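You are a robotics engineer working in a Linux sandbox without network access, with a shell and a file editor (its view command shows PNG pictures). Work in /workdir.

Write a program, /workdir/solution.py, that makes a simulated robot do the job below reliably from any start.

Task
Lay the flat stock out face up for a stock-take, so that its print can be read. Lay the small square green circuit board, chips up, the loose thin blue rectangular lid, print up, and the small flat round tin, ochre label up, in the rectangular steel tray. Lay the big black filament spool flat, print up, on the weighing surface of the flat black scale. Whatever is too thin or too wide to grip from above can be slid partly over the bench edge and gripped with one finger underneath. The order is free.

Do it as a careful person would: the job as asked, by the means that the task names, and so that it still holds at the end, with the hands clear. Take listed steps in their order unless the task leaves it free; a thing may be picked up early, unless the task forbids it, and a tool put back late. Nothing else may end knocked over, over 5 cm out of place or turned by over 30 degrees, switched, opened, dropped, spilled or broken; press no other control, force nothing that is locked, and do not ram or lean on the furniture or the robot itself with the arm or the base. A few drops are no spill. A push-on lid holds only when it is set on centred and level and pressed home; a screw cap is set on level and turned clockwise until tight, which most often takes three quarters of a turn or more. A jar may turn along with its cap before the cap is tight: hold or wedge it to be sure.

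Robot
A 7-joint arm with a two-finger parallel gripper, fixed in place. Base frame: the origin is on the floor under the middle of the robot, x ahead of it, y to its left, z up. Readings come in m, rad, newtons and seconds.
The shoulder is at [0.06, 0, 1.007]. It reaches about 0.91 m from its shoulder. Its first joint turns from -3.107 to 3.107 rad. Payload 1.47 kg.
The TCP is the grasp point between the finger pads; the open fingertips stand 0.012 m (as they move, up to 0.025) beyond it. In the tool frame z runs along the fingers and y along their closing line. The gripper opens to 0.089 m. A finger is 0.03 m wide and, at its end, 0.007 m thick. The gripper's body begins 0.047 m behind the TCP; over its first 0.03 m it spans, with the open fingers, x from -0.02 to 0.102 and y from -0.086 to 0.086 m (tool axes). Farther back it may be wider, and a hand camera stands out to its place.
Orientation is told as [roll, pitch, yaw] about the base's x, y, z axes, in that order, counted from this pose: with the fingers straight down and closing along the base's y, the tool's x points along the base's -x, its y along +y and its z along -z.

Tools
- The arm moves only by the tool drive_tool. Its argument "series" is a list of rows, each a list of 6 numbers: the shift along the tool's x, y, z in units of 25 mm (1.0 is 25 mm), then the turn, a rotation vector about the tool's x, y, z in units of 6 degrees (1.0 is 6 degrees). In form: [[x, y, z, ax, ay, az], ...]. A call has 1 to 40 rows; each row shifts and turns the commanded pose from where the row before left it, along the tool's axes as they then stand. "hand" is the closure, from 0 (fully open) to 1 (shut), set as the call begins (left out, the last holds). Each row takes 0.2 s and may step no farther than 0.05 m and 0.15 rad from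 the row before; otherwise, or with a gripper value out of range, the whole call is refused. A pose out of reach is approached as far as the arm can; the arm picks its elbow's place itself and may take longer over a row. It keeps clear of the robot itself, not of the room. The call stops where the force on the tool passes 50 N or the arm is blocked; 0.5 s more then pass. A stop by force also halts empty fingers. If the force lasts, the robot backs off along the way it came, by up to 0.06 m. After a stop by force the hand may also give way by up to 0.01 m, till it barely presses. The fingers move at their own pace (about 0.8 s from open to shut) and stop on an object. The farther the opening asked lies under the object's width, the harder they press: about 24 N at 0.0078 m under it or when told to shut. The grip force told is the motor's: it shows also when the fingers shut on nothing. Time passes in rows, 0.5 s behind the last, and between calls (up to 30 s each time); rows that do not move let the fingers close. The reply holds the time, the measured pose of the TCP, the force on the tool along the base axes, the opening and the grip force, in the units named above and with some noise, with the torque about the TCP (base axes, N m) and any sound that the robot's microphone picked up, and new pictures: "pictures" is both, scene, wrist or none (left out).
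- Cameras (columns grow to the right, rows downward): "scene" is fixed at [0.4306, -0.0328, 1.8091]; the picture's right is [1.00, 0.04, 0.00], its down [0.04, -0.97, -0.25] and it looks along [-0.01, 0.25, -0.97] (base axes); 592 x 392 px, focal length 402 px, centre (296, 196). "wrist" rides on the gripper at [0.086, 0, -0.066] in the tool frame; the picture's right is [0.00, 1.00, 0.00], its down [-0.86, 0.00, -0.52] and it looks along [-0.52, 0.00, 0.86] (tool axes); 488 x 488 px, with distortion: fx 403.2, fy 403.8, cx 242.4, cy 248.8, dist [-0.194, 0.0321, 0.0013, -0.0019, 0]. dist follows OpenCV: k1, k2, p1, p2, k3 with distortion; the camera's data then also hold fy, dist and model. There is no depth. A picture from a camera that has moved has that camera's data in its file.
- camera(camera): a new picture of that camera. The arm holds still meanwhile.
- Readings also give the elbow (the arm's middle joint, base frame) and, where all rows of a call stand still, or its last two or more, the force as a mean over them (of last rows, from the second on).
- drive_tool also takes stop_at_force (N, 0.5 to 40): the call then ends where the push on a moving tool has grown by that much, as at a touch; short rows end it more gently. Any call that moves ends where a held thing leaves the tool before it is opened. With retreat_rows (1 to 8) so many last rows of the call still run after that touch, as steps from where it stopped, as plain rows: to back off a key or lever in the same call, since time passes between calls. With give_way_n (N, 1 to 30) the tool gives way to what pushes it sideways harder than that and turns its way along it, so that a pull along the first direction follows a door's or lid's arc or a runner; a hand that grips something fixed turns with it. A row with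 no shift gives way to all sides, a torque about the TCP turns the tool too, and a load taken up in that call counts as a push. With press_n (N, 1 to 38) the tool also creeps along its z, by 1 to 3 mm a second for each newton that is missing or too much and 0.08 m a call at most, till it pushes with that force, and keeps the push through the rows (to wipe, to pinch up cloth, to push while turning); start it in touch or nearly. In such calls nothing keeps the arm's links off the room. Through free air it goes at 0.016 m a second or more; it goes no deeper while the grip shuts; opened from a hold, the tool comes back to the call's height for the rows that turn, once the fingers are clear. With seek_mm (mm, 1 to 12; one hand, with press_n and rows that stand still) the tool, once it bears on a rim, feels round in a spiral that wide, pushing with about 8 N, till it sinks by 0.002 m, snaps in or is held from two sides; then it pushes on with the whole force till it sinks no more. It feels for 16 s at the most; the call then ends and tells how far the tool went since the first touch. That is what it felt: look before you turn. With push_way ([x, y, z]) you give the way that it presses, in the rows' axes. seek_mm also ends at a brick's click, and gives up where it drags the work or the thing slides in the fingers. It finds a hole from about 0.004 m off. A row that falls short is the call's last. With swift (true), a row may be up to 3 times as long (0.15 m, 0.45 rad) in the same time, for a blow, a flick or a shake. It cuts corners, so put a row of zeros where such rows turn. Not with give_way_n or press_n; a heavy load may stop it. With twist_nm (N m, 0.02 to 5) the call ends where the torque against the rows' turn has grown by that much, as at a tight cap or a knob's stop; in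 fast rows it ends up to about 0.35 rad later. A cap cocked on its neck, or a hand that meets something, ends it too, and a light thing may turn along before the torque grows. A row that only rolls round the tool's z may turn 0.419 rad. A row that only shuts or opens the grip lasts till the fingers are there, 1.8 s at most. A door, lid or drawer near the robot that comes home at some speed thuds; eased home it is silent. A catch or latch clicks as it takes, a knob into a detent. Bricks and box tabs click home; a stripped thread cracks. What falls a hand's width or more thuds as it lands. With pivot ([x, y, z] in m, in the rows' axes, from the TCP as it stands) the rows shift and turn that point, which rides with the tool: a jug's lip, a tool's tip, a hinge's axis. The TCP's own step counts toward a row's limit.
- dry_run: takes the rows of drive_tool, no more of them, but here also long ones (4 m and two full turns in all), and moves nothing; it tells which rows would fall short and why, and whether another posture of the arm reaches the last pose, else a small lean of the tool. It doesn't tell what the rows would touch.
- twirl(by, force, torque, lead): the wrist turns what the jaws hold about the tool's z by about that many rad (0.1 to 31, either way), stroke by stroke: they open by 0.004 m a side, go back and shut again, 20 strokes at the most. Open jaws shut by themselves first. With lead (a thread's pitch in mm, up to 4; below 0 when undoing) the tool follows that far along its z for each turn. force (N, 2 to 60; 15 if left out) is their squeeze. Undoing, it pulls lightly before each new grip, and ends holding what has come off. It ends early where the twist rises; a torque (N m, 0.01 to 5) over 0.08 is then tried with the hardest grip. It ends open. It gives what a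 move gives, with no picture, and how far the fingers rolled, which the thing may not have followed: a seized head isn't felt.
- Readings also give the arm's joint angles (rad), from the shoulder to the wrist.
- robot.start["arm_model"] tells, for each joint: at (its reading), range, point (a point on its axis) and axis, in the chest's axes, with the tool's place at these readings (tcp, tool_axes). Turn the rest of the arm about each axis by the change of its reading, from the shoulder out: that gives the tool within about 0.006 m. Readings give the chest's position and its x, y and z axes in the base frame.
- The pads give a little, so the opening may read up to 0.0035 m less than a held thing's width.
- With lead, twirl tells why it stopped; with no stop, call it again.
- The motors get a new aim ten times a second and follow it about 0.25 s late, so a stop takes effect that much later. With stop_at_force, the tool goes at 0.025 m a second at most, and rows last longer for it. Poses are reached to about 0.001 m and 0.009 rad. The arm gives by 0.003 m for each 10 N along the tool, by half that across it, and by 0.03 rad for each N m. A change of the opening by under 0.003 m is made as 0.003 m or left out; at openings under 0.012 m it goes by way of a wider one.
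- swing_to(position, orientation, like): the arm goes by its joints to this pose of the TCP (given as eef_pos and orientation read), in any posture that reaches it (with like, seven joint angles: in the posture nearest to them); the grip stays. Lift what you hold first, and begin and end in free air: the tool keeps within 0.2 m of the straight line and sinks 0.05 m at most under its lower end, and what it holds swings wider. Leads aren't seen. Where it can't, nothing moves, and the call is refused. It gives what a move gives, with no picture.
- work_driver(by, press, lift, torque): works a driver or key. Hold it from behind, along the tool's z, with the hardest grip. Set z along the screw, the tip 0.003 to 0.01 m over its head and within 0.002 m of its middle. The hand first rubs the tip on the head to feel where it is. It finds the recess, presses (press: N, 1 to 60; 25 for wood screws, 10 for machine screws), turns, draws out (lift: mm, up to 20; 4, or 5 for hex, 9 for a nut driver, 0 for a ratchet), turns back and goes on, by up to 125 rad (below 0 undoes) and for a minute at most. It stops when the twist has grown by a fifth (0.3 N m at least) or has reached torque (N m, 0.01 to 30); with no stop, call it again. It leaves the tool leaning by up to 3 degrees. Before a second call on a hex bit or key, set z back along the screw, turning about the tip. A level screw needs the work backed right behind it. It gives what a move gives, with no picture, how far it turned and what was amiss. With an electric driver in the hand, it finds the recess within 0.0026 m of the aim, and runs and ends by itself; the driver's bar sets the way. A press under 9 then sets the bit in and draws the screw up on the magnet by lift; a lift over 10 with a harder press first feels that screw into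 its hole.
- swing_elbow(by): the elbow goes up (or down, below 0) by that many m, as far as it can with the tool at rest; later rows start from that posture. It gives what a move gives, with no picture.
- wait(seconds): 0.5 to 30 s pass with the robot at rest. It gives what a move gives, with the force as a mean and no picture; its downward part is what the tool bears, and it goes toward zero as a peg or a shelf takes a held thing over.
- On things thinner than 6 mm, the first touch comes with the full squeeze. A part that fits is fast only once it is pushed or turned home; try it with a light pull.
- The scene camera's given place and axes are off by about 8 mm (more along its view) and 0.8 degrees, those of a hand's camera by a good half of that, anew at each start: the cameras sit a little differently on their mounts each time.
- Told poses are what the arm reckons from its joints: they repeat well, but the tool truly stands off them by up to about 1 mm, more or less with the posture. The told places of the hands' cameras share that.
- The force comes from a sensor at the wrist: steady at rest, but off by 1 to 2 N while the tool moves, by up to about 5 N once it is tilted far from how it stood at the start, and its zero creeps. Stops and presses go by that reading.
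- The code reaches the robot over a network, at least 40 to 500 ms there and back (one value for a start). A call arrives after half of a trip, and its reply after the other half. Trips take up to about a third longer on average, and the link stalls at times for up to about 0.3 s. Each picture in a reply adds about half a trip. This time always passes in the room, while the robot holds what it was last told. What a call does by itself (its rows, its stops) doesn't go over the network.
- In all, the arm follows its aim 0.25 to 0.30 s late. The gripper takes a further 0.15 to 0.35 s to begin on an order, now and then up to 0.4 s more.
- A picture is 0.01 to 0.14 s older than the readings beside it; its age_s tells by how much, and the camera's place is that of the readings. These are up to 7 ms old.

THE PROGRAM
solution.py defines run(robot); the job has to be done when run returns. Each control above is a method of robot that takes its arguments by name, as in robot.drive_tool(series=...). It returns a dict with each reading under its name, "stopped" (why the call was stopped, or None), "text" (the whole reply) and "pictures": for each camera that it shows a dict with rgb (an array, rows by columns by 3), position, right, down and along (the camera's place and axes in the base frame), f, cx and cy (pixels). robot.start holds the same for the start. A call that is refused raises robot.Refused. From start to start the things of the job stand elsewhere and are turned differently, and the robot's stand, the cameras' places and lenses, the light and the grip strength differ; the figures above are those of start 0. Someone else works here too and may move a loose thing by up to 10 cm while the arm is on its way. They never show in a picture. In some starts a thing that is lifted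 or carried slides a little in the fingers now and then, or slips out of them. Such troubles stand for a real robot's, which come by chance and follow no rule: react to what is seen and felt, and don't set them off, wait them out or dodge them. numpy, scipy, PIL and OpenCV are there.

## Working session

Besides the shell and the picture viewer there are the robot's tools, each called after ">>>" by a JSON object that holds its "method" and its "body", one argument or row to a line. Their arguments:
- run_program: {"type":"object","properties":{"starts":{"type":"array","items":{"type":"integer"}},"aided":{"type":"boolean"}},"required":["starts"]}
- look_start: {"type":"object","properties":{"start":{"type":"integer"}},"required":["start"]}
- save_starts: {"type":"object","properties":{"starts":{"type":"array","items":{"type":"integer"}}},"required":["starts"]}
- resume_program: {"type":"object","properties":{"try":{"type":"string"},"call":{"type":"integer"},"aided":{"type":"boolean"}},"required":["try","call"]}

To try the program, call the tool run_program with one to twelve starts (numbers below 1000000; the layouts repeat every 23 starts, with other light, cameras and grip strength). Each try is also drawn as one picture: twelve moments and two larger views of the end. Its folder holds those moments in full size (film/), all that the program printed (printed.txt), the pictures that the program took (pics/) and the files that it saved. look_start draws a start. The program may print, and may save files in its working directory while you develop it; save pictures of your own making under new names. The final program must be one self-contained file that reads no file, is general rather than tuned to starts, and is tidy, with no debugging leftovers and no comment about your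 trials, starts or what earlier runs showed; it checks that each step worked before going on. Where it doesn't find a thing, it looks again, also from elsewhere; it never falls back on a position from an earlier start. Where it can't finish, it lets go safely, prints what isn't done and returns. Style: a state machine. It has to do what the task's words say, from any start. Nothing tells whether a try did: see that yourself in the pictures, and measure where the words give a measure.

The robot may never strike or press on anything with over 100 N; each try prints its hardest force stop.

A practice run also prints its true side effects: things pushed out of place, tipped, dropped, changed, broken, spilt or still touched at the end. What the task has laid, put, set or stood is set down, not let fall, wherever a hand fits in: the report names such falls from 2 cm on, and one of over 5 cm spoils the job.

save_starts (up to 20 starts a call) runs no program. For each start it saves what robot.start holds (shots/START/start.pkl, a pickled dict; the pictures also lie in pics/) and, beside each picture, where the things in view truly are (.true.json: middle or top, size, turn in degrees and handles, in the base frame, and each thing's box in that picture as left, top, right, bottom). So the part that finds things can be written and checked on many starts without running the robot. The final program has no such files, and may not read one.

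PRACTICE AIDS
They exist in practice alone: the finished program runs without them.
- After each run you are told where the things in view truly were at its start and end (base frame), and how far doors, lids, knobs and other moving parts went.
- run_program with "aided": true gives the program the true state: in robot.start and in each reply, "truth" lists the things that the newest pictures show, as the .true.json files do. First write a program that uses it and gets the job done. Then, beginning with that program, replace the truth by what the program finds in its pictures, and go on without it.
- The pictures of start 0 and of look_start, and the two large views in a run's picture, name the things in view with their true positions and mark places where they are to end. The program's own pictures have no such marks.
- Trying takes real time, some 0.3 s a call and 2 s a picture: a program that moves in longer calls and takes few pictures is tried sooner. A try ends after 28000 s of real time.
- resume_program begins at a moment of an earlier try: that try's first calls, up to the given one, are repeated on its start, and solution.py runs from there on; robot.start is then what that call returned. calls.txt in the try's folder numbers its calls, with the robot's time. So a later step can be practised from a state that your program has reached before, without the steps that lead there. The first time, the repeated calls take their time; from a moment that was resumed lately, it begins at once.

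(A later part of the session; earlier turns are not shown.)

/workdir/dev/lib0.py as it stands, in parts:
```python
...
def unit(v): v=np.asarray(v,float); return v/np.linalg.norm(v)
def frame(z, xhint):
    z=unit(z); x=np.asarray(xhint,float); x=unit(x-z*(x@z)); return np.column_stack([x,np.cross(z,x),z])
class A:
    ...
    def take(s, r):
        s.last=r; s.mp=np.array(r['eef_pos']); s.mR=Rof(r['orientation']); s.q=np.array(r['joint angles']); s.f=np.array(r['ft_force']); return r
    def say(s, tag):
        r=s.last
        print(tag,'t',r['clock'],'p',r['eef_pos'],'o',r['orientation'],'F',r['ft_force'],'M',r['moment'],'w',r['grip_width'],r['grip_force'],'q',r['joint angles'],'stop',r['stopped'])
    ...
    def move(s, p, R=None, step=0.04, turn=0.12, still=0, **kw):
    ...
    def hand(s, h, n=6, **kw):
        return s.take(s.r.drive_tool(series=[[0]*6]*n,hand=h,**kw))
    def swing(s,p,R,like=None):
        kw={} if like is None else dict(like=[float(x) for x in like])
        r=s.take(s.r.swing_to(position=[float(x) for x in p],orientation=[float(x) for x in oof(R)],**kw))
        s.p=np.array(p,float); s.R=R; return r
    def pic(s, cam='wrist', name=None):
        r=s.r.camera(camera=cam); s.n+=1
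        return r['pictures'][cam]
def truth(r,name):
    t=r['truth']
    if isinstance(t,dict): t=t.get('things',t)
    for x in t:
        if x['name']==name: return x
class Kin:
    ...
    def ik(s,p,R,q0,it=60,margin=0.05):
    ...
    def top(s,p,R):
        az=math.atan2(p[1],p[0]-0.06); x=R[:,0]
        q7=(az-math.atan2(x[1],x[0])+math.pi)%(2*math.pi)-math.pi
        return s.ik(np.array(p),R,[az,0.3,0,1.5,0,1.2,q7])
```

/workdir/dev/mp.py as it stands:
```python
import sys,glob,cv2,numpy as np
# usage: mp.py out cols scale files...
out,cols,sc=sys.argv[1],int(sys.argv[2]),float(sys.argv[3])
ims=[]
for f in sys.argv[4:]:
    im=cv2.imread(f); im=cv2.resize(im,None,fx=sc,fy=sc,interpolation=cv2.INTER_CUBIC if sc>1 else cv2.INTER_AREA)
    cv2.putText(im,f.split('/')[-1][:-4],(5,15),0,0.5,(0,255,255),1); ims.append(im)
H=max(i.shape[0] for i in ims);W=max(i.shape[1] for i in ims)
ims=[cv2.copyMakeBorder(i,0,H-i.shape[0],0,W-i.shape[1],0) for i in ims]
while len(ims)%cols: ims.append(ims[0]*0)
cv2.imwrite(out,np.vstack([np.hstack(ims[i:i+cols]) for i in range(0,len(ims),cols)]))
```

View /workdir/dev/m1.png

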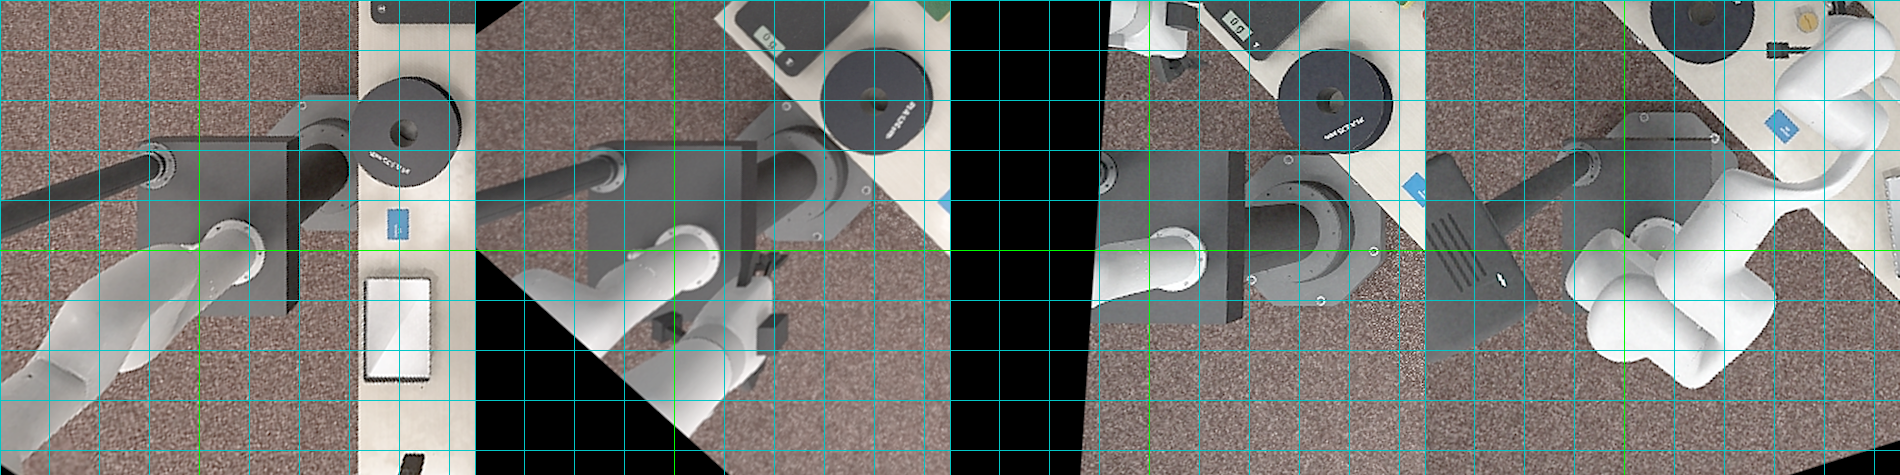

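```bash
cd /workdir
cat > dev/e3.py <<'E'
def run(robot):
    a=A(robot); k=Kin(robot.start)
    c=robot.start['pictures']['scene']
    mid=c['position']+c['along']*0.42
    z=c['right']
    out=[]
    for i,(x,h) in enumerate(((-c['down'],0),(-c['down'],1),(-c['along'],1),(-c['along'],0.75),(-c['along'],0))):
        R=frame(z,x); p=mid+z*0.16
        q=k.ik(p,R,[0.2,-0.5,0,1.8,0,0.3,0 if i>1 else -1.5])
        a.swing(p,R,q); a.hand(h); a.say('s'); out.append((a.mp,a.mR,a.pic('scene'),a.q))
    pickle.dump(out,open('g.pkl','wb'))
E
cat dev/lib0.py dev/e3.py > solution.py
```

```text
(no output)
```

>>> {"method": "run_program", "body": {
  "starts": [0]
}}

```text
start 0: the program ran to its end; ended at 23 s after 15 calls; force stops 0; side effects: none; picture: runs/006_start0/film.png
truly, at the start (base frame, m): power board middle [0.827, 0.237, 0.765], turned -57.0 degrees; steel charging tray middle [0.658, -0.035, 0.767], turned -45.0 degrees; screw box lid middle [0.516, 0.106, 0.761], turned -45.0 degrees; flux tin middle [0.742, 0.031, 0.767], turned 14.0 degrees; black filament spool middle [0.324, 0.291, 0.79], turned -49.0 degrees; kitchen scale pan top [0.235, 0.497, 0.778], turned -45.0 degrees
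truly, at the end (base frame, m): power board middle [0.827, 0.237, 0.765], turned -57.0 degrees; steel charging tray middle [0.658, -0.035, 0.767], turned -45.0 degrees; screw box lid middle [0.516, 0.106, 0.761], turned -45.0 degrees; flux tin middle [0.742, 0.031, 0.767], turned 14.0 degrees; black filament spool middle [0.324, 0.291, 0.79], turned -49.0 degrees; kitchen scale pan top [0.235, 0.497, 0.778], turned -45.0 degrees
s t 4.8 p [0.5859, 0.077, 1.4017] o [1.571, 0.244, -1.527] F [0.0, 0.9, -0.9] M [0.0, -0.23, -0.21] w 0.0887 0.0 q [-0.255, -0.428, 0.321, 2.107, -0.038, -0.129, -1.155] stop None
s t 9.2 p [0.5858, 0.077, 1.4017] o [1.571, 0.244, -1.527] F [0.1, 0.9, -0.8] M [0.0, -0.23, -0.21] w 0.0 19.7 q [-0.255, -0.428, 0.321, 2.107, -0.038, -0.129, -1.155] stop None
s t 14.2 p [0.586, 0.0766, 1.4023] o [-1.574, 1.325, 1.611] F [0.1, 0.7, -0.8] M [0.0, -0.22, -0.19] w 0.0 19.8 q [-0.267, -0.428, 0.346, 2.107, 0.052, -0.129, 0.337] stop None
s t 17.9 p [0.586, 0.0766, 1.4023] o [-1.574, 1.325, 1.611] F [0.1, 0.8, -0.8] M [0.0, -0.21, -0.2] w 0.022 0.1 q [-0.267, -0.428, 0.346, 2.107, 0.052, -0.129, 0.337] stop None
s t 22.1 p [0.586, 0.0766, 1.4023] o [-1.574, 1.325, 1.611] F [0.1, 1.0, -0.6] M [0.0, -0.19, -0.23] w 0.0887 0.0 q [-0.267, -0.428, 0.346, 2.107, 0.052, -0.129, 0.337] stop None
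```

```bash
cd /workdir; cat > dev/o2.py <<'E'
import pickle,numpy as np,cv2
ims=[]
for i,(p,R,c,q) in enumerate(pickle.load(open('runs/006_start0/g.pkl','rb'))):
    if i==0: continue
    res=0.0005
    zs=np.arange(-0.33,0.05,res); ls=np.arange(0.13,-0.11,-res)
    Zz,L=np.meshgrid(zs,ls); lat=R[:,0] if i<2 else R[:,1]
    P=p+Zz[...,None]*R[:,2]+L[...,None]*lat-c['position']
    d=P@c['along']; u=c['cx']+c['f']*(P@c['right'])/d; v=c['cy']+c['f']*(P@c['down'])/d
    im=cv2.remap(c['rgb'][:,:,::-1],u.astype('f4'),v.astype('f4'),cv2.INTER_CUBIC)
    im=(255*(im/255.)**0.7).astype('u1')
    for g in np.arange(-0.35,0.2,0.05):
        cv2.line(im,(int((g+0.33)/res),0),(int((g+0.33)/res),999),(0,255,0) if abs(g)<1e-6 else (200,200,0),1)
        cv2.line(im,(0,int((0.13-g)/res)),(999,int((0.13-g)/res)),(0,255,0) if abs(g)<1e-6 else (200,200,0),1)
    ims.append(im)
cv2.imwrite('dev/m1.png',np.vstack([np.hstack(ims[:2]),np.hstack(ims[2:])]))
E
python3 dev/o2.py
```

```text
(no output)
```

View /workdir/dev/m1.png

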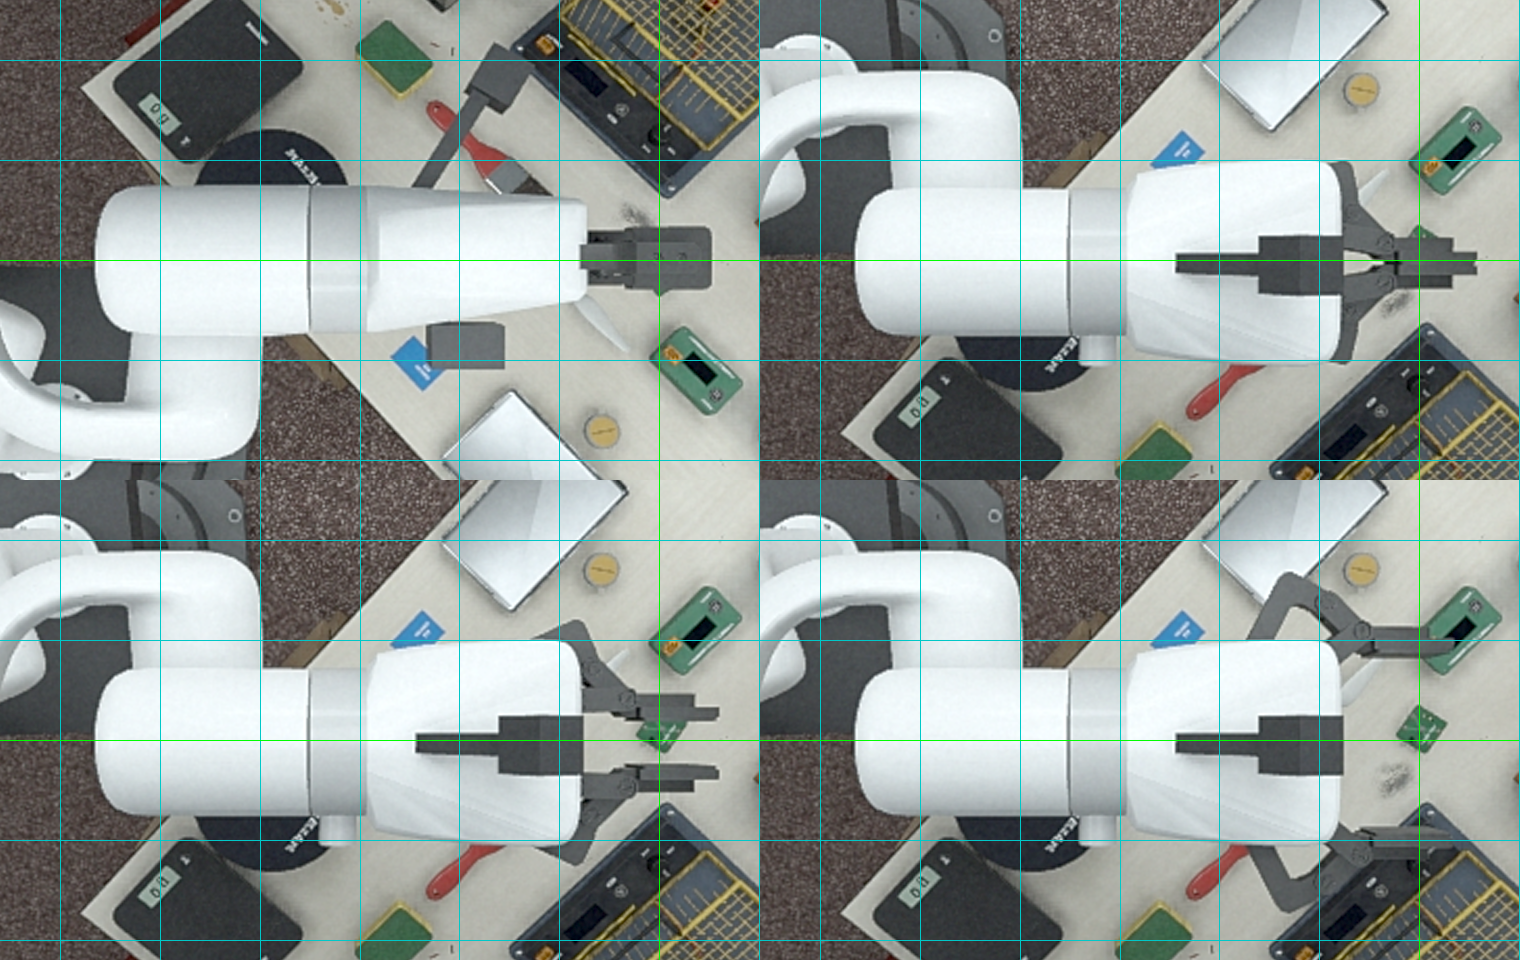

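```bash
cd /workdir
cat > dev/e4.py <<'E'
def run(robot):
    a=A(robot); k=Kin(robot.start)
    U=unit([1,-1,0]);V=unit([1,1,0]);Z=np.array([0,0,1.])
    def T():
        t=truth(a.last,'screw box lid'); c=np.array(t['centre']); print('   lid u %.4f v %.4f'%(c@U,c@V),t['centre'],t['yaw'],t['tilt'],t['foot_top_z']); return c
    c=T(); R=frame(-Z,U); edge=0.37
    g=c+V*0.010+Z*0.025
    a.swing(g+Z*0.1,R,k.top(g+Z*0.1,R)); a.say('sw'); a.pic()
    a.move(g+Z*0.02,hand=1,still=3); g=T()+V*0.010+Z*0.025
    a.move(g+Z*0.006); a.move(g-Z*0.01,step=0.002,stop_at_force=3); a.say('touch'); T()
    a.take(robot.drive_tool(series=[[0]*6]*5,press_n=5)); a.say('press'); a.pic()
    a.p=a.mp.copy(); c=T()
    d=edge+0.005-c@V
    a.move(a.p+V*d,step=0.006,press_n=5); a.say('drag'); T(); a.pic()
    a.p=a.mp.copy()
    a.move(a.p+Z*0.02,step=0.005); a.say('up'); c=T(); a.move(a.p+Z*0.1); a.pic()
    Rg=frame(V,U)
    g=c+V*(edge-0.003-0.025-c@V); g[2]=0.7605
    pre=g-V*0.04
    q=k.ik(pre+Z*0.15,Rg,[-0.6,0,0,2.2,1.5,1.5,0]); print(q)
    a.swing(pre+Z*0.15,Rg,q); a.say('sw'); a.hand(0.78)
    a.move(pre,stop_at_force=None) if 0 else a.move(pre,step=0.02); a.say('pre'); a.pic(); a.pic('scene'); T()
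    a.move(g,step=0.005,stop_at_force=4); a.say('in'); a.pic(); T()
    a.hand(1); a.say('shut'); T(); a.pic()
    a.move(g+Z*0.1,step=0.015); a.say('lift'); T(); a.pic()
    tr=np.array([0.658,-0.035,0.762]); th=math.radians(50); h=U
    Rp=frame(h*math.cos(th)-Z*math.sin(th),np.cross(h,Z))
    far=tr+U*0.06; p=far-Rp[:,2]*(0.025+0.029)
    a.move(p+Z*0.06,Rp,step=0.03); a.say('over'); T(); a.pic(); a.pic('scene')
    a.move(p+Z*0.01); a.move(p-Z*0.005,step=0.002,stop_at_force=2); a.say('down'); T()
    a.hand(0.85); a.say('open'); T()
    for i in range(4):
        a.move(a.p-h*0.006-Z*0.002); T()
    for i in range(3):
        a.move(a.p-Rp[:,2]*0.01); T()
    a.move(a.p+Z*0.1); a.pic(); T()
E
cat dev/lib0.py dev/e4.py > solution.py
```

```text
(no output)
```

>>> {"method": "run_program", "body": {
  "starts": [0],
  "aided": true
}}

```text
start 0: the program ran to its end; ended at 58 s after 38 calls; force stops 0; side effects: screw box/cap was dropped, not set down; screw box lid was let fall 10 cm into its place; picture: runs/007_start0/film.png
truly, at the start (base frame, m): power board middle [0.827, 0.237, 0.765], turned -57.0 degrees; steel charging tray middle [0.658, -0.035, 0.767], turned -45.0 degrees; screw box lid middle [0.516, 0.106, 0.761], turned -45.0 degrees; flux tin middle [0.742, 0.031, 0.767], turned 14.0 degrees; black filament spool middle [0.324, 0.291, 0.79], turned -49.0 degrees; kitchen scale pan top [0.235, 0.497, 0.778], turned -45.0 degrees
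truly, at the end (base frame, m): power board middle [0.827, 0.237, 0.765], turned -57.0 degrees; steel charging tray middle [0.658, -0.035, 0.767], turned -45.0 degrees; screw box lid middle [0.704, -0.038, 0.765], turned -135.0 degrees; flux tin middle [0.742, 0.031, 0.767], turned 14.0 degrees; black filament spool middle [0.324, 0.291, 0.79], turned -49.0 degrees; kitchen scale pan top [0.235, 0.497, 0.778], turned -45.0 degrees; white propeller middle [0.703, 0.209, 0.769], turned -45.0 degrees; checker load key middle [0.878, 0.08, 0.783], slid to -0.0 (shut 0.0, open 0.002); battery checker middle [0.859, 0.11, 0.774], turned -45.0 degrees; tool drawer middle [0.814, -0.062, 0.655], slid to 0.0 (shut 0.0, open 0.32); radio throttle stick middle [0.997, 0.05, 0.821], turned to -25.0 degrees (shut -25.0, open 25.0); radio power key middle [1.034, 0.024, 0.801], slid to -0.0 (shut 0.0, open 0.002); radio transmitter middle [1.062, 0.052, 0.78], turned -45.0 degrees; radio arm key middle [1.031, 0.105, 0.801], slid to -0.0 (shut 0.0, open 0.002); paint brush middle [0.604, 0.379, 0.768], turned -45.0 degrees; radio roll stick middle [1.069, -0.005, 0.823], turned to -0.0 degrees (shut -25.0, open 25.0)
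truly, parts that move: checker load key slides from 0 (shut) to 2 (open) mm: -0 at the start, -0 to -0 on the way, -0 at the end; tool drawer slides from 0 (shut) to 320 (open) mm: 0 at the start, 0 to 0 on the way, 0 at the end; thrust stand arm key slides from 0 (shut) to 2 (open) mm: -0 at the start, -0 to -0 on the way, -0 at the end; thrust stand throttle dial turns from 0 (shut) to 180 (open) degrees: 0 at the start, 0 to 0 on the way, 0 at the end; tape drawer slides from 0 (shut) to 320 (open) mm: 0 at the start, 0 to 0 on the way, 0 at the end; kitchen scale tare button slides from 0 (shut) to 2 (open) mm: -0 at the start, -0 to -0 on the way, -0 at the end; radio throttle stick turns from -25 (shut) to 25 (open) degrees: -25 at the start, -25 to -25 on the way, -25 at the end; radio power key slides from 0 (shut) to 2 (open) mm: -0 at the start, -0 to -0 on the way, -0 at the end
 -1.319] stop None
pre t 27.2 p [0.4189, 0.0078, 0.7606] o [-1.571, 0.002, 2.36] F [0.5, 1.8, -0.3] M [0.0, -0.11, -0.15] w 0.02 0.1 q [-0.654, 0.752, -0.07, 2.55, 1.639, 1.63, -1.726] stop None
   lid u 0.2906 v 0.3783 [0.473, 0.062, 0.761] -44.0 0 [0.76, 0.761]
in t 30.6 p [0.4426, 0.0306, 0.7598] o [-1.569, 0.002, 2.358] F [-0.3, 1.4, -0.2] M [0.01, -0.13, -0.17] w 0.02 0.0 q [-0.607, 0.75, -0.002, 2.539, 1.742, 1.595, -1.717] stop stopped in row 9: the force on the tool changed by as much as was asked; the commanded pose now lies on the row's line, as far along as the tool got
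   lid u 0.2906 v 0.3783 [0.473, 0.062, 0.761] -44.0 0 [0.76, 0.761]
shut t 33.6 p [0.4423, 0.0315, 0.7599] o [-1.569, 0.002, 2.358] F [0.7, 1.6, -0.5] M [0.0, -0.13, -0.13] w 0.0 19.6 q [-0.607, 0.749, -0.002, 2.541, 1.744, 1.597, -1.719] stop None
   lid u 0.2906 v 0.3429 [0.448, 0.037, 0.774] -43.0 179 [0.773, 0.775]
lift t 36.1 p [0.4461, 0.0377, 0.8608] o [-1.567, 0.0, 2.358] F [0.2, 1.9, -0.6] M [0.03, -0.15, -0.2] w 0.0 19.9 q [-0.592, 0.302, 0.023, 2.747, 1.782, 1.541, -1.482] stop None
   lid u 0.2892 v 0.3500 [0.452, 0.043, 0.875] -43.0 179 [0.874, 0.876]
over t 42.2 p [0.6752, -0.0532, 0.864] o [-0.698, -0.007, 0.784] F [-0.6, -0.5, -0.5] M [0.05, -0.14, 0.02] w 0.0 19.4 q [0.311, 0.777, -0.182, 1.386, 2.426, -0.703, -0.084] stop None
   lid u 0.5247 v 0.4709 [0.704, -0.038, 0.765] -135.0 0 [0.764, 0.765]
down t 46.5 p [0.6753, -0.0528, 0.7979] o [-0.694, -0.003, 0.784] F [-0.6, -0.2, -0.3] M [0.01, -0.11, -0.01] w 0.0 19.3 q [0.36, 0.89, -0.232, 1.421, 2.375, -0.597, 0.054] stop None
   lid u 0.5247 v 0.4709 [0.704, -0.038, 0.765] -135.0 0 [0.764, 0.765]
open t 48.9 p [0.6755, -0.0527, 0.798] o [-0.694, -0.003, 0.785] F [-0.5, -0.2, -0.2] M [0.02, -0.1, 0.0] w 0.0128 0.1 q [0.36, 0.89, -0.232, 1.421, 2.375, -0.597, 0.054] stop None
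   lid u 0.5247 v 0.4709 [0.704, -0.038, 0.765] -135.0 0 [0.764, 0.765]
   lid u 0.5247 v 0.4709 [0.704, -0.038, 0.765] -135.0 0 [0.764, 0.765]
   lid u 0.5247 v 0.4709 [0.704, -0.038, 0.765] -135.0 0 [0.764, 0.765]
   lid u 0.5247 v 0.4709 [0.704, -0.038, 0.765] -135.0 0 [0.764, 0.765]
   lid u 0.5247 v 0.4709 [0.704, -0.038, 0.764] -135.0 0 [0.764, 0.765]
   lid u 0.5247 v 0.4709 [0.704, -0.038, 0.765] -135.0 0 [0.764, 0.765]
   lid u 0.5247 v 0.4709 [0.704, -0.038, 0.765] -135.0 0 [0.764, 0.765]
   lid u 0.5247 v 0.4709 [0.704, -0.038, 0.765] -135.0 0 [0.764, 0.765]
   lid u 0.5247 v 0.4709 [0.704, -0.038, 0.765] -135.0 0 [0.764, 0.765]
```

```bash
cd /workdir; cut -c1-200 runs/007_start0/printed.txt | head -13;python3 dev/mp.py dev/m1.png 4 0.8 $(ls runs/007_start0/pics/*wrist.png | tail -11 | head -8)
```

```text
   lid u 0.2899 v 0.4398 [0.516, 0.106, 0.761] -45.0 0 [0.76, 0.761]
sw t 4.9 p [0.5232, 0.113, 0.8858] o [-0.001, 0.002, 2.353] F [-0.2, 0.2, -0.1] M [-0.02, -0.03, 0.01] w 0.0887 0.1 q [0.279, 0.12, -0.04, 2.145, 0.005, 0.874, 1.026] stop None
   lid u 0.2899 v 0.4398 [0.516, 0.106, 0.761] -45.0 0 [0.76, 0.761]
touch t 9.9 p [0.5231, 0.1131, 0.7861] o [0.002, 0.0, 2.356] F [-0.3, 0.1, 0.5] M [0.0, -0.06, 0.0] w 0.0 17.8 q [0.276, 0.318, -0.035, 2.215, 0.017, 0.611, 1.012] stop stopped in row 6: the force on 
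   lid u 0.2899 v 0.4398 [0.516, 0.106, 0.761] -45.0 0 [0.76, 0.761]
press t 11.7 p [0.5235, 0.1132, 0.7859] o [0.0, 0.0, 2.356] F [-2.0, -0.7, 5.4] M [0.03, 0.04, 0.0] w 0.0 17.9 q [0.276, 0.319, -0.035, 2.213, 0.017, 0.611, 1.012] stop None
   lid u 0.2906 v 0.4405 [0.517, 0.106, 0.761] -45.0 0 [0.76, 0.761]
drag t 15.1 p [0.4793, 0.0675, 0.7858] o [-0.005, 0.003, 2.358] F [0.7, 1.6, 5.2] M [0.06, -0.02, 0.0] w 0.0 18.1 q [0.222, 0.182, -0.061, 2.419, 0.023, 0.534, 0.925] stop None
   lid u 0.2913 v 0.3790 [0.474, 0.062, 0.761] -44.0 0 [0.76, 0.761]
up t 17.2 p [0.4764, 0.0662, 0.8026] o [0.002, -0.002, 2.358] F [0.1, 0.0, -0.3] M [0.0, 0.01, -0.01] w 0.0 19.4 q [0.222, 0.133, -0.063, 2.417, 0.017, 0.593, 0.929] stop None
   lid u 0.2906 v 0.3783 [0.473, 0.062, 0.761] -44.0 0 [0.76, 0.761]
[-0.65704444  0.05742793 -0.07167514  2.83307614  1.62685576  1.56062516
 -1.3199069 ]
```

View /workdir/dev/m1.png

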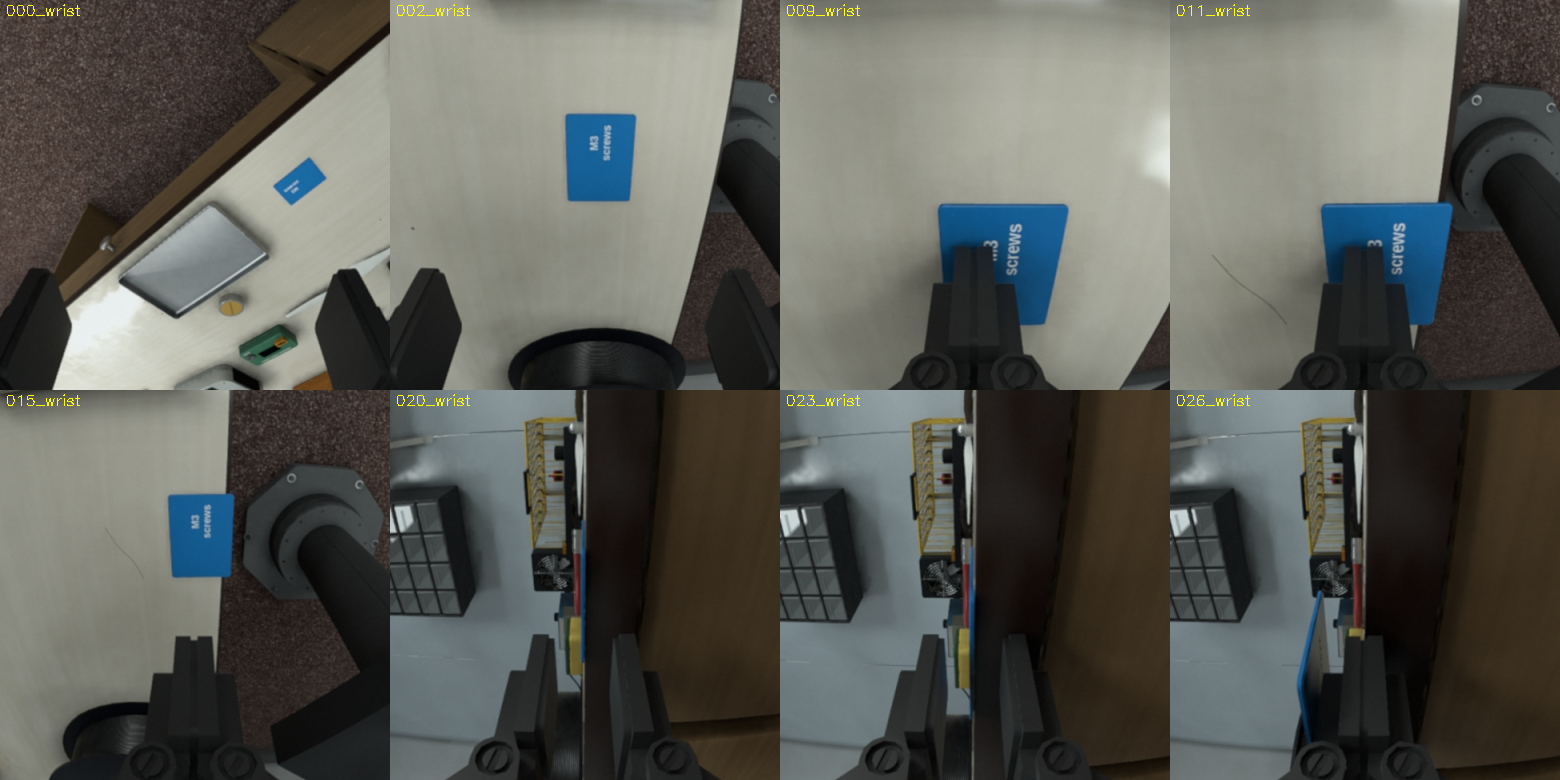

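```bash
cd /workdir
sed -i 's/edge=0.37/edge=0.36/; s/a.move(a.p+V\*d,step=0.006,press_n=5)/a.move(a.p+V*d,step=0.006,press_n=4)/; s/tr=np.array(\[0.658,-0.035,0.762\])/tr=np.array([0.658,-0.035,0.764])/' dev/e4.py; cat dev/lib0.py dev/e4.py > solution.py
```

```text
(no output)
```

>>> {"method": "run_program", "body": {
  "starts": [0],
  "aided": true
}}

```text
start 0: the program ran to its end; ended at 60 s after 38 calls; force stops 0; side effects: none; picture: runs/008_start0/film.png
truly, at the start (base frame, m): power board middle [0.827, 0.237, 0.765], turned -57.0 degrees; steel charging tray middle [0.658, -0.035, 0.767], turned -45.0 degrees; screw box lid middle [0.516, 0.106, 0.761], turned -45.0 degrees; flux tin middle [0.742, 0.031, 0.767], turned 14.0 degrees; black filament spool middle [0.324, 0.291, 0.79], turned -49.0 degrees; kitchen scale pan top [0.235, 0.497, 0.778], turned -45.0 degrees
truly, at the end (base frame, m): power board middle [0.827, 0.237, 0.765], turned -57.0 degrees; steel charging tray middle [0.658, -0.035, 0.767], turned -45.0 degrees; screw box lid middle [0.689, -0.065, 0.765], turned -135.0 degrees; flux tin middle [0.742, 0.031, 0.767], turned 14.0 degrees; black filament spool middle [0.324, 0.291, 0.79], turned -49.0 degrees; kitchen scale pan top [0.235, 0.497, 0.778], turned -45.0 degrees; white propeller middle [0.703, 0.209, 0.769], turned -45.0 degrees; checker load key middle [0.878, 0.08, 0.783], slid to -0.0 (shut 0.0, open 0.002); battery checker middle [0.859, 0.11, 0.774], turned -45.0 degrees; tool drawer middle [0.814, -0.062, 0.655], slid to 0.0 (shut 0.0, open 0.32); radio throttle stick middle [0.997, 0.05, 0.821], turned to -25.0 degrees (shut -25.0, open 25.0); radio power key middle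 [1.034, 0.024, 0.801], slid to -0.0 (shut 0.0, open 0.002); radio transmitter middle [1.062, 0.052, 0.78], turned -45.0 degrees; radio arm key middle [1.031, 0.105, 0.801], slid to -0.0 (shut 0.0, open 0.002); paint brush middle [0.604, 0.379, 0.768], turned -45.0 degrees; radio roll stick middle [1.069, -0.005, 0.823], turned to -0.0 degrees (shut -25.0, open 25.0)
truly, parts that move: checker load key slides from 0 (shut) to 2 (open) mm: -0 at the start, -0 to -0 on the way, -0 at the end; tool drawer slides from 0 (shut) to 320 (open) mm: 0 at the start, 0 to 0 on the way, 0 at the end; thrust stand arm key slides from 0 (shut) to 2 (open) mm: -0 at the start, -0 to -0 on the way, -0 at the end; thrust stand throttle dial turns from 0 (shut) to 180 (open) degrees: 0 at the start, 0 to 0 on the way, 0 at the end; tape drawer slides from 0 (shut) to 320 (open) mm: 0 at the start, 0 to 0 on the way, 0 at the end; kitchen scale tare button slides from 0 (shut) to 2 (open) mm: -0 at the start, -0 to -0 on the way, -0 at the end; radio throttle stick turns from -25 (shut) to 25 (open) degrees: -25 at the start, -25 to -25 on the way, -25 at the end; radio power key slides from 0 (shut) to 2 (open) mm: -0 at the start, -0 to -0 on the way, -0 at the end
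stop None
pre t 27.6 p [0.4123, 0.0008, 0.7598] o [-1.576, 0.002, 2.355] F [0.6, 1.4, -0.5] M [0.03, -0.14, -0.12] w 0.02 0.1 q [-0.682, 0.757, -0.08, 2.548, 1.609, 1.637, -1.735] stop None
   lid u 0.2906 v 0.3698 [0.467, 0.056, 0.761] -44.0 0 [0.76, 0.761]
in t 31.0 p [0.4405, 0.0297, 0.7601] o [-1.574, 0.0, 2.355] F [0.4, 1.5, -0.5] M [0.01, -0.13, -0.14] w 0.02 0.1 q [-0.625, 0.754, 0.002, 2.543, 1.733, 1.597, -1.724] stop None
   lid u 0.2906 v 0.3698 [0.467, 0.056, 0.761] -44.0 0 [0.76, 0.761]
shut t 33.7 p [0.4405, 0.0295, 0.7605] o [-1.576, 0.0, 2.355] F [0.8, 1.6, 1.5] M [0.05, -0.14, -0.11] w 0.0013 19.8 q [-0.625, 0.754, 0.002, 2.543, 1.733, 1.599, -1.724] stop None
   lid u 0.2906 v 0.3698 [0.467, 0.056, 0.761] -44.0 1 [0.76, 0.762]
lift t 36.3 p [0.4397, 0.0293, 0.8601] o [-1.573, 0.0, 2.353] F [0.6, 1.8, -0.8] M [0.05, -0.15, -0.15] w 0.0013 19.9 q [-0.621, 0.309, 0.009, 2.751, 1.745, 1.555, -1.491] stop None
   lid u 0.2899 v 0.3691 [0.466, 0.056, 0.86] -44.0 0 [0.859, 0.861]
over t 42.9 p [0.6754, -0.0521, 0.8648] o [-0.698, -0.003, 0.785] F [-0.6, -0.4, -0.5] M [0.03, -0.13, 0.0] w 0.0013 19.9 q [0.307, 0.775, -0.173, 1.382, 2.417, -0.71, -0.082] stop None
   lid u 0.5388 v 0.4412 [0.693, -0.069, 0.836] -134.0 50 [0.819, 0.854]
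down t 47.5 p [0.6757, -0.0532, 0.8094] o [-0.698, -0.003, 0.785] F [-0.5, -0.4, 0.0] M [0.03, -0.12, 0.0] w 0.0013 20.0 q [0.349, 0.867, -0.22, 1.422, 2.368, -0.614, 0.044] stop stopped in row 5: the force on the tool changed by as much as was asked; the commanded pose now lies on the row's line, as far along as the tool got
   lid u 0.5395 v 0.4405 [0.693, -0.07, 0.781] -134.0 49 [0.764, 0.798]
open t 49.8 p [0.6757, -0.0531, 0.8095] o [-0.698, -0.003, 0.785] F [-0.7, -0.6, -0.2] M [0.08, -0.12, 0.04] w 0.0128 0.1 q [0.349, 0.867, -0.22, 1.422, 2.368, -0.613, 0.044] stop None
   lid u 0.5381 v 0.4405 [0.692, -0.069, 0.779] -135.0 42 [0.764, 0.793]
   lid u 0.5360 v 0.4412 [0.691, -0.067, 0.776] -135.0 33 [0.764, 0.788]
   lid u 0.5332 v 0.4412 [0.689, -0.065, 0.765] -135.0 0 [0.764, 0.765]
   lid u 0.5332 v 0.4412 [0.689, -0.065, 0.765] -135.0 0 [0.764, 0.765]
   lid u 0.5332 v 0.4412 [0.689, -0.065, 0.765] -135.0 0 [0.764, 0.765]
   lid u 0.5332 v 0.4412 [0.689, -0.065, 0.765] -135.0 0 [0.764, 0.765]
   lid u 0.5332 v 0.4412 [0.689, -0.065, 0.765] -135.0 0 [0.764, 0.765]
   lid u 0.5332 v 0.4412 [0.689, -0.065, 0.765] -135.0 0 [0.764, 0.765]
   lid u 0.5332 v 0.4412 [0.689, -0.065, 0.765] -135.0 0 [0.764, 0.765]
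```

```bash
cd /workdir
cat > dev/e5.py <<'E'
def run(robot):
    a=A(robot); k=Kin(robot.start); Z=np.array([0,0,1.])
    def T(n):
        t=truth(a.last,n); c=np.array(t['centre']); print('   ',n,t['centre'],t['yaw'],t['tilt'],t['foot_top_z']); return c,math.radians(t['yaw'])
    def pose(c,head,tilt,tip,low):
        h=np.array([math.cos(head),math.sin(head),0]); z=h*math.sin(tilt)-Z*math.cos(tilt); R=frame(z,h)
        corner=tip*R[:,2]-0.015*R[:,0]
        p=np.array([c[0],c[1],low])-corner+h*(-0.015*math.cos(2*tilt) if tilt<0.7 else 0)
        return p,R
    tr=np.array([0.658,-0.035,0.764]); U=unit([1,-1,0])
    for n,w,tilt,off in (('power board',0.05,40,0.055),('flux tin',0.042,25,-0.03)):
        tilt=math.radians(tilt)
        c,y=T(n); az=math.atan2(c[1],c[0]-0.06)
        head=az+((y-az+math.pi/4)%(math.pi/2)-math.pi/4) if w==0.05 else az
        p,R=pose(c,head,tilt,0.0235,0.762)
        a.swing(p+Z*0.1-R[:,2]*0.03,R,k.top(p+Z*0.1-R[:,2]*0.03,R)); a.say('sw'); a.pic()
        a.move(p+Z*0.03,hand=0.2,still=2); a.pic(); c,y=T(n)
        a.move(p,step=0.005,stop_at_force=4); a.say('in'); a.pic()
        a.hand(1-(w-0.008)/0.0887); a.say('shut'); T(n); a.pic()
        a.move(p+Z*0.05,step=0.01,still=2); a.say('lift'); T(n); a.pic()
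        p,R=pose(tr+U*off,-0.785,tilt,0.0235,0.766)
        a.move(p+Z*0.05,R); a.say('over'); T(n)
        a.move(p+Z*0.01); a.move(p-Z*0.005,step=0.002,stop_at_force=3); a.say('down'); T(n)
        a.hand(1-(w+0.012)/0.0887); a.say('open'); T(n)
        a.move(a.p+Z*0.12); a.pic(); T(n)
E
cat dev/lib0.py dev/e5.py > solution.py
```

```text
(no output)
```

>>> {"method": "run_program", "body": {
  "starts": [0],
  "aided": true
}}

```text
start 0: the program ran to its end; ended at 48 s after 32 calls; force stops 0; side effects: none; picture: runs/009_start0/film.png
truly, at the start (base frame, m): power board middle [0.827, 0.237, 0.765], turned -57.0 degrees; steel charging tray middle [0.658, -0.035, 0.767], turned -45.0 degrees; screw box lid middle [0.516, 0.106, 0.761], turned -45.0 degrees; flux tin middle [0.742, 0.031, 0.767], turned 14.0 degrees; black filament spool middle [0.324, 0.291, 0.79], turned -49.0 degrees; kitchen scale pan top [0.235, 0.497, 0.778], turned -45.0 degrees
truly, at the end (base frame, m): power board middle [0.697, -0.074, 0.769], turned -135.0 degrees; steel charging tray middle [0.658, -0.035, 0.767], turned -45.0 degrees; screw box lid middle [0.516, 0.106, 0.761], turned -45.0 degrees; flux tin middle [0.637, -0.014, 0.771], turned -33.0 degrees; black filament spool middle [0.324, 0.291, 0.79], turned -49.0 degrees; kitchen scale pan top [0.235, 0.497, 0.778], turned -45.0 degrees; white propeller middle [0.703, 0.209, 0.769], turned -45.0 degrees; checker load key middle [0.878, 0.08, 0.783], slid to -0.0 (shut 0.0, open 0.002); battery checker middle [0.859, 0.11, 0.774], turned -45.0 degrees; tool drawer middle [0.814, -0.062, 0.655], slid to 0.0 (shut 0.0, open 0.32); radio throttle stick middle [0.997, 0.05, 0.821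], turned to -25.0 degrees (shut -25.0, open 25.0); paint brush middle [0.604, 0.379, 0.768], turned -45.0 degrees; radio power key middle [1.034, 0.024, 0.801], slid to -0.0 (shut 0.0, open 0.002); radio transmitter middle [1.062, 0.052, 0.78], turned -45.0 degrees; radio arm key middle [1.031, 0.105, 0.801], slid to -0.0 (shut 0.0, open 0.002); radio roll stick middle [1.069, -0.005, 0.823], turned to -0.0 degrees (shut -25.0, open 25.0)
truly, parts that move: checker load key slides from 0 (shut) to 2 (open) mm: -0 at the start, -0 to -0 on the way, -0 at the end; thrust stand throttle dial turns from 0 (shut) to 180 (open) degrees: 0 at the start, 0 to 0 on the way, 0 at the end; charger start key slides from 0 (shut) to 2 (open) mm: -0 at the start, -0 to -0 on the way, -0 at the end; thrust stand arm key slides from 0 (shut) to 2 (open) mm: -0 at the start, -0 to -0 on the way, -0 at the end; charger stop key slides from 0 (shut) to 2 (open) mm: -0 at the start, -0 to -0 on the way, -0 at the end; radio throttle stick turns from -25 (shut) to 25 (open) degrees: -25 at the start, -25 to -25 on the way, -25 at the end; radio arm key slides from 0 (shut) to 2 (open) mm: -0 at the start, -0 to -0 on the way, -0 at the end; tool drawer slides from 0 (shut) to 320 (open) mm: 0 at the start, 0 to 0 on the way, 0 at the end
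0.4, 0.2] M [0.03, -0.13, 0.02] w 0.05 23.6 q [0.86, 0.962, -0.908, 1.953, 0.604, 0.141, 0.557] stop stopped in row 8: the force on the tool changed by as much as was asked; the commanded pose now lies on the row's line, as far along as the tool got
    power board [0.697, -0.074, 0.769] -135.0 0 [0.764, 0.774]
open t 23.1 p [0.6929, -0.0692, 0.7937] o [-0.005, 0.696, 2.353] F [-0.6, -0.4, -0.5] M [0.02, -0.15, 0.01] w 0.0619 0.0 q [0.86, 0.962, -0.908, 1.953, 0.604, 0.141, 0.557] stop None
    power board [0.697, -0.074, 0.769] -135.0 0 [0.764, 0.774]
    power board [0.697, -0.074, 0.769] -135.0 0 [0.764, 0.774]
    flux tin [0.742, 0.031, 0.767] 14.0 0 [0.76, 0.775]
sw t 27.2 p [0.7231, 0.0301, 0.9178] o [0.005, 0.434, -3.093] F [0.0, 0.5, 0.0] M [-0.06, -0.02, -0.07] w 0.0619 0.0 q [0.049, 0.429, -0.002, 1.778, -0.007, 0.499, 0.005] stop None
    flux tin [0.742, 0.031, 0.767] 14.0 0 [0.76, 0.775]
in t 31.9 p [0.7361, 0.0307, 0.7893] o [0.002, 0.433, -3.094] F [-0.1, 0.6, 0.0] M [-0.07, -0.04, -0.06] w 0.0713 0.0 q [0.049, 0.696, -0.003, 1.765, -0.003, 0.25, 0.005] stop None
shut t 34.8 p [0.7359, 0.0308, 0.7893] o [0.004, 0.433, -3.094] F [0.1, 0.8, -0.3] M [-0.09, -0.02, -0.06] w 0.0412 19.0 q [0.049, 0.695, -0.003, 1.765, -0.003, 0.25, 0.005] stop None
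    flux tin [0.742, 0.031, 0.768] 14.0 0 [0.76, 0.775]
lift t 37.6 p [0.7357, 0.0309, 0.8395] o [0.004, 0.433, -3.094] F [0.1, 0.6, -0.5] M [-0.09, -0.02, -0.06] w 0.0412 18.2 q [0.047, 0.595, -0.002, 1.765, -0.003, 0.349, 0.003] stop None
    flux tin [0.742, 0.031, 0.818] 14.0 0 [0.81, 0.825]
over t 40.3 p [0.6318, -0.0093, 0.8436] o [0.0, 0.436, 2.356] F [-0.7, -0.1, -0.4] M [0.03, -0.1, -0.01] w 0.0412 18.6 q [0.663, 0.424, -0.639, 2.093, -0.209, 0.428, 1.068] stop None
    flux tin [0.636, -0.014, 0.822] -33.0 0 [0.814, 0.83]
down t 43.9 p [0.6325, -0.0096, 0.7932] o [0.0, 0.436, 2.356] F [-0.8, -0.1, 0.4] M [0.02, -0.09, -0.01] w 0.0412 18.8 q [0.62, 0.541, -0.592, 2.1, -0.171, 0.311, 1.079] stop stopped in row 8: the force on the tool changed by as much as was asked; the commanded pose now lies on the row's line, as far along as the tool got
    flux tin [0.637, -0.014, 0.772] -33.0 0 [0.764, 0.779]
open t 46.3 p [0.6326, -0.0096, 0.7932] o [0.0, 0.436, 2.356] F [-0.5, -0.2, -0.1] M [0.04, -0.09, -0.01] w 0.0544 0.0 q [0.618, 0.541, -0.592, 2.1, -0.171, 0.311, 1.079] stop None
    flux tin [0.637, -0.014, 0.771] -33.0 0 [0.764, 0.779]
    flux tin [0.637, -0.014, 0.771] -33.0 0 [0.764, 0.779]
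```

```bash
cd /workdir; cut -c1-180 runs/009_start0/printed.txt | head -10;python3 dev/mp.py dev/m1.png 4 0.8 $(ls runs/009_start0/pics/*wrist.png | tail -12 | sed -n '1p;2p;3p;5p;6p;7p;9p;12p')
```

```text
    power board [0.827, 0.237, 0.765] -57.0 0 [0.76, 0.77]
sw t 3.1 p [0.806, 0.2237, 0.9135] o [0.002, 0.698, -2.564] F [0.5, 1.4, 0.1] M [-0.17, -0.01, -0.11] w 0.0887 0.1 q [0.136, 0.764, 0.187, 1.393, 0.281, 0.34, -0.583] stop None
    power board [0.827, 0.237, 0.765] -57.0 0 [0.76, 0.77]
in t 7.8 p [0.8215, 0.2334, 0.7899] o [0.002, 0.7, -2.564] F [0.0, 1.4, -0.3] M [-0.15, -0.06, -0.12] w 0.0707 0.2 q [0.138, 1.056, 0.229, 1.257, 0.269, 0.188, -0.639] stop None
shut t 10.8 p [0.8214, 0.2333, 0.7897] o [0.002, 0.7, -2.564] F [0.2, 1.6, -0.3] M [-0.17, -0.03, -0.12] w 0.05 23.0 q [0.138, 1.056, 0.229, 1.257, 0.269, 0.188, -0.639] stop None
    power board [0.827, 0.237, 0.765] -57.0 0 [0.76, 0.77]
lift t 13.5 p [0.8219, 0.2335, 0.8397] o [0.002, 0.698, -2.564] F [0.3, 1.1, -0.6] M [-0.11, -0.04, -0.09] w 0.05 23.8 q [0.147, 0.955, 0.204, 1.285, 0.262, 0.26, -0.6] stop None
    power board [0.827, 0.237, 0.815] -57.0 0 [0.81, 0.82]
over t 17.1 p [0.6923, -0.0691, 0.8442] o [-0.005, 0.696, 2.351] F [-0.2, 0.0, -0.2] M [0.03, -0.06, -0.04] w 0.05 23.8 q [0.941, 0.887, -1.023, 1.972, 0.569, 0.234, 0.546] stop No
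    power board [0.697, -0.074, 0.82] -135.0 0 [0.815, 0.825]
```

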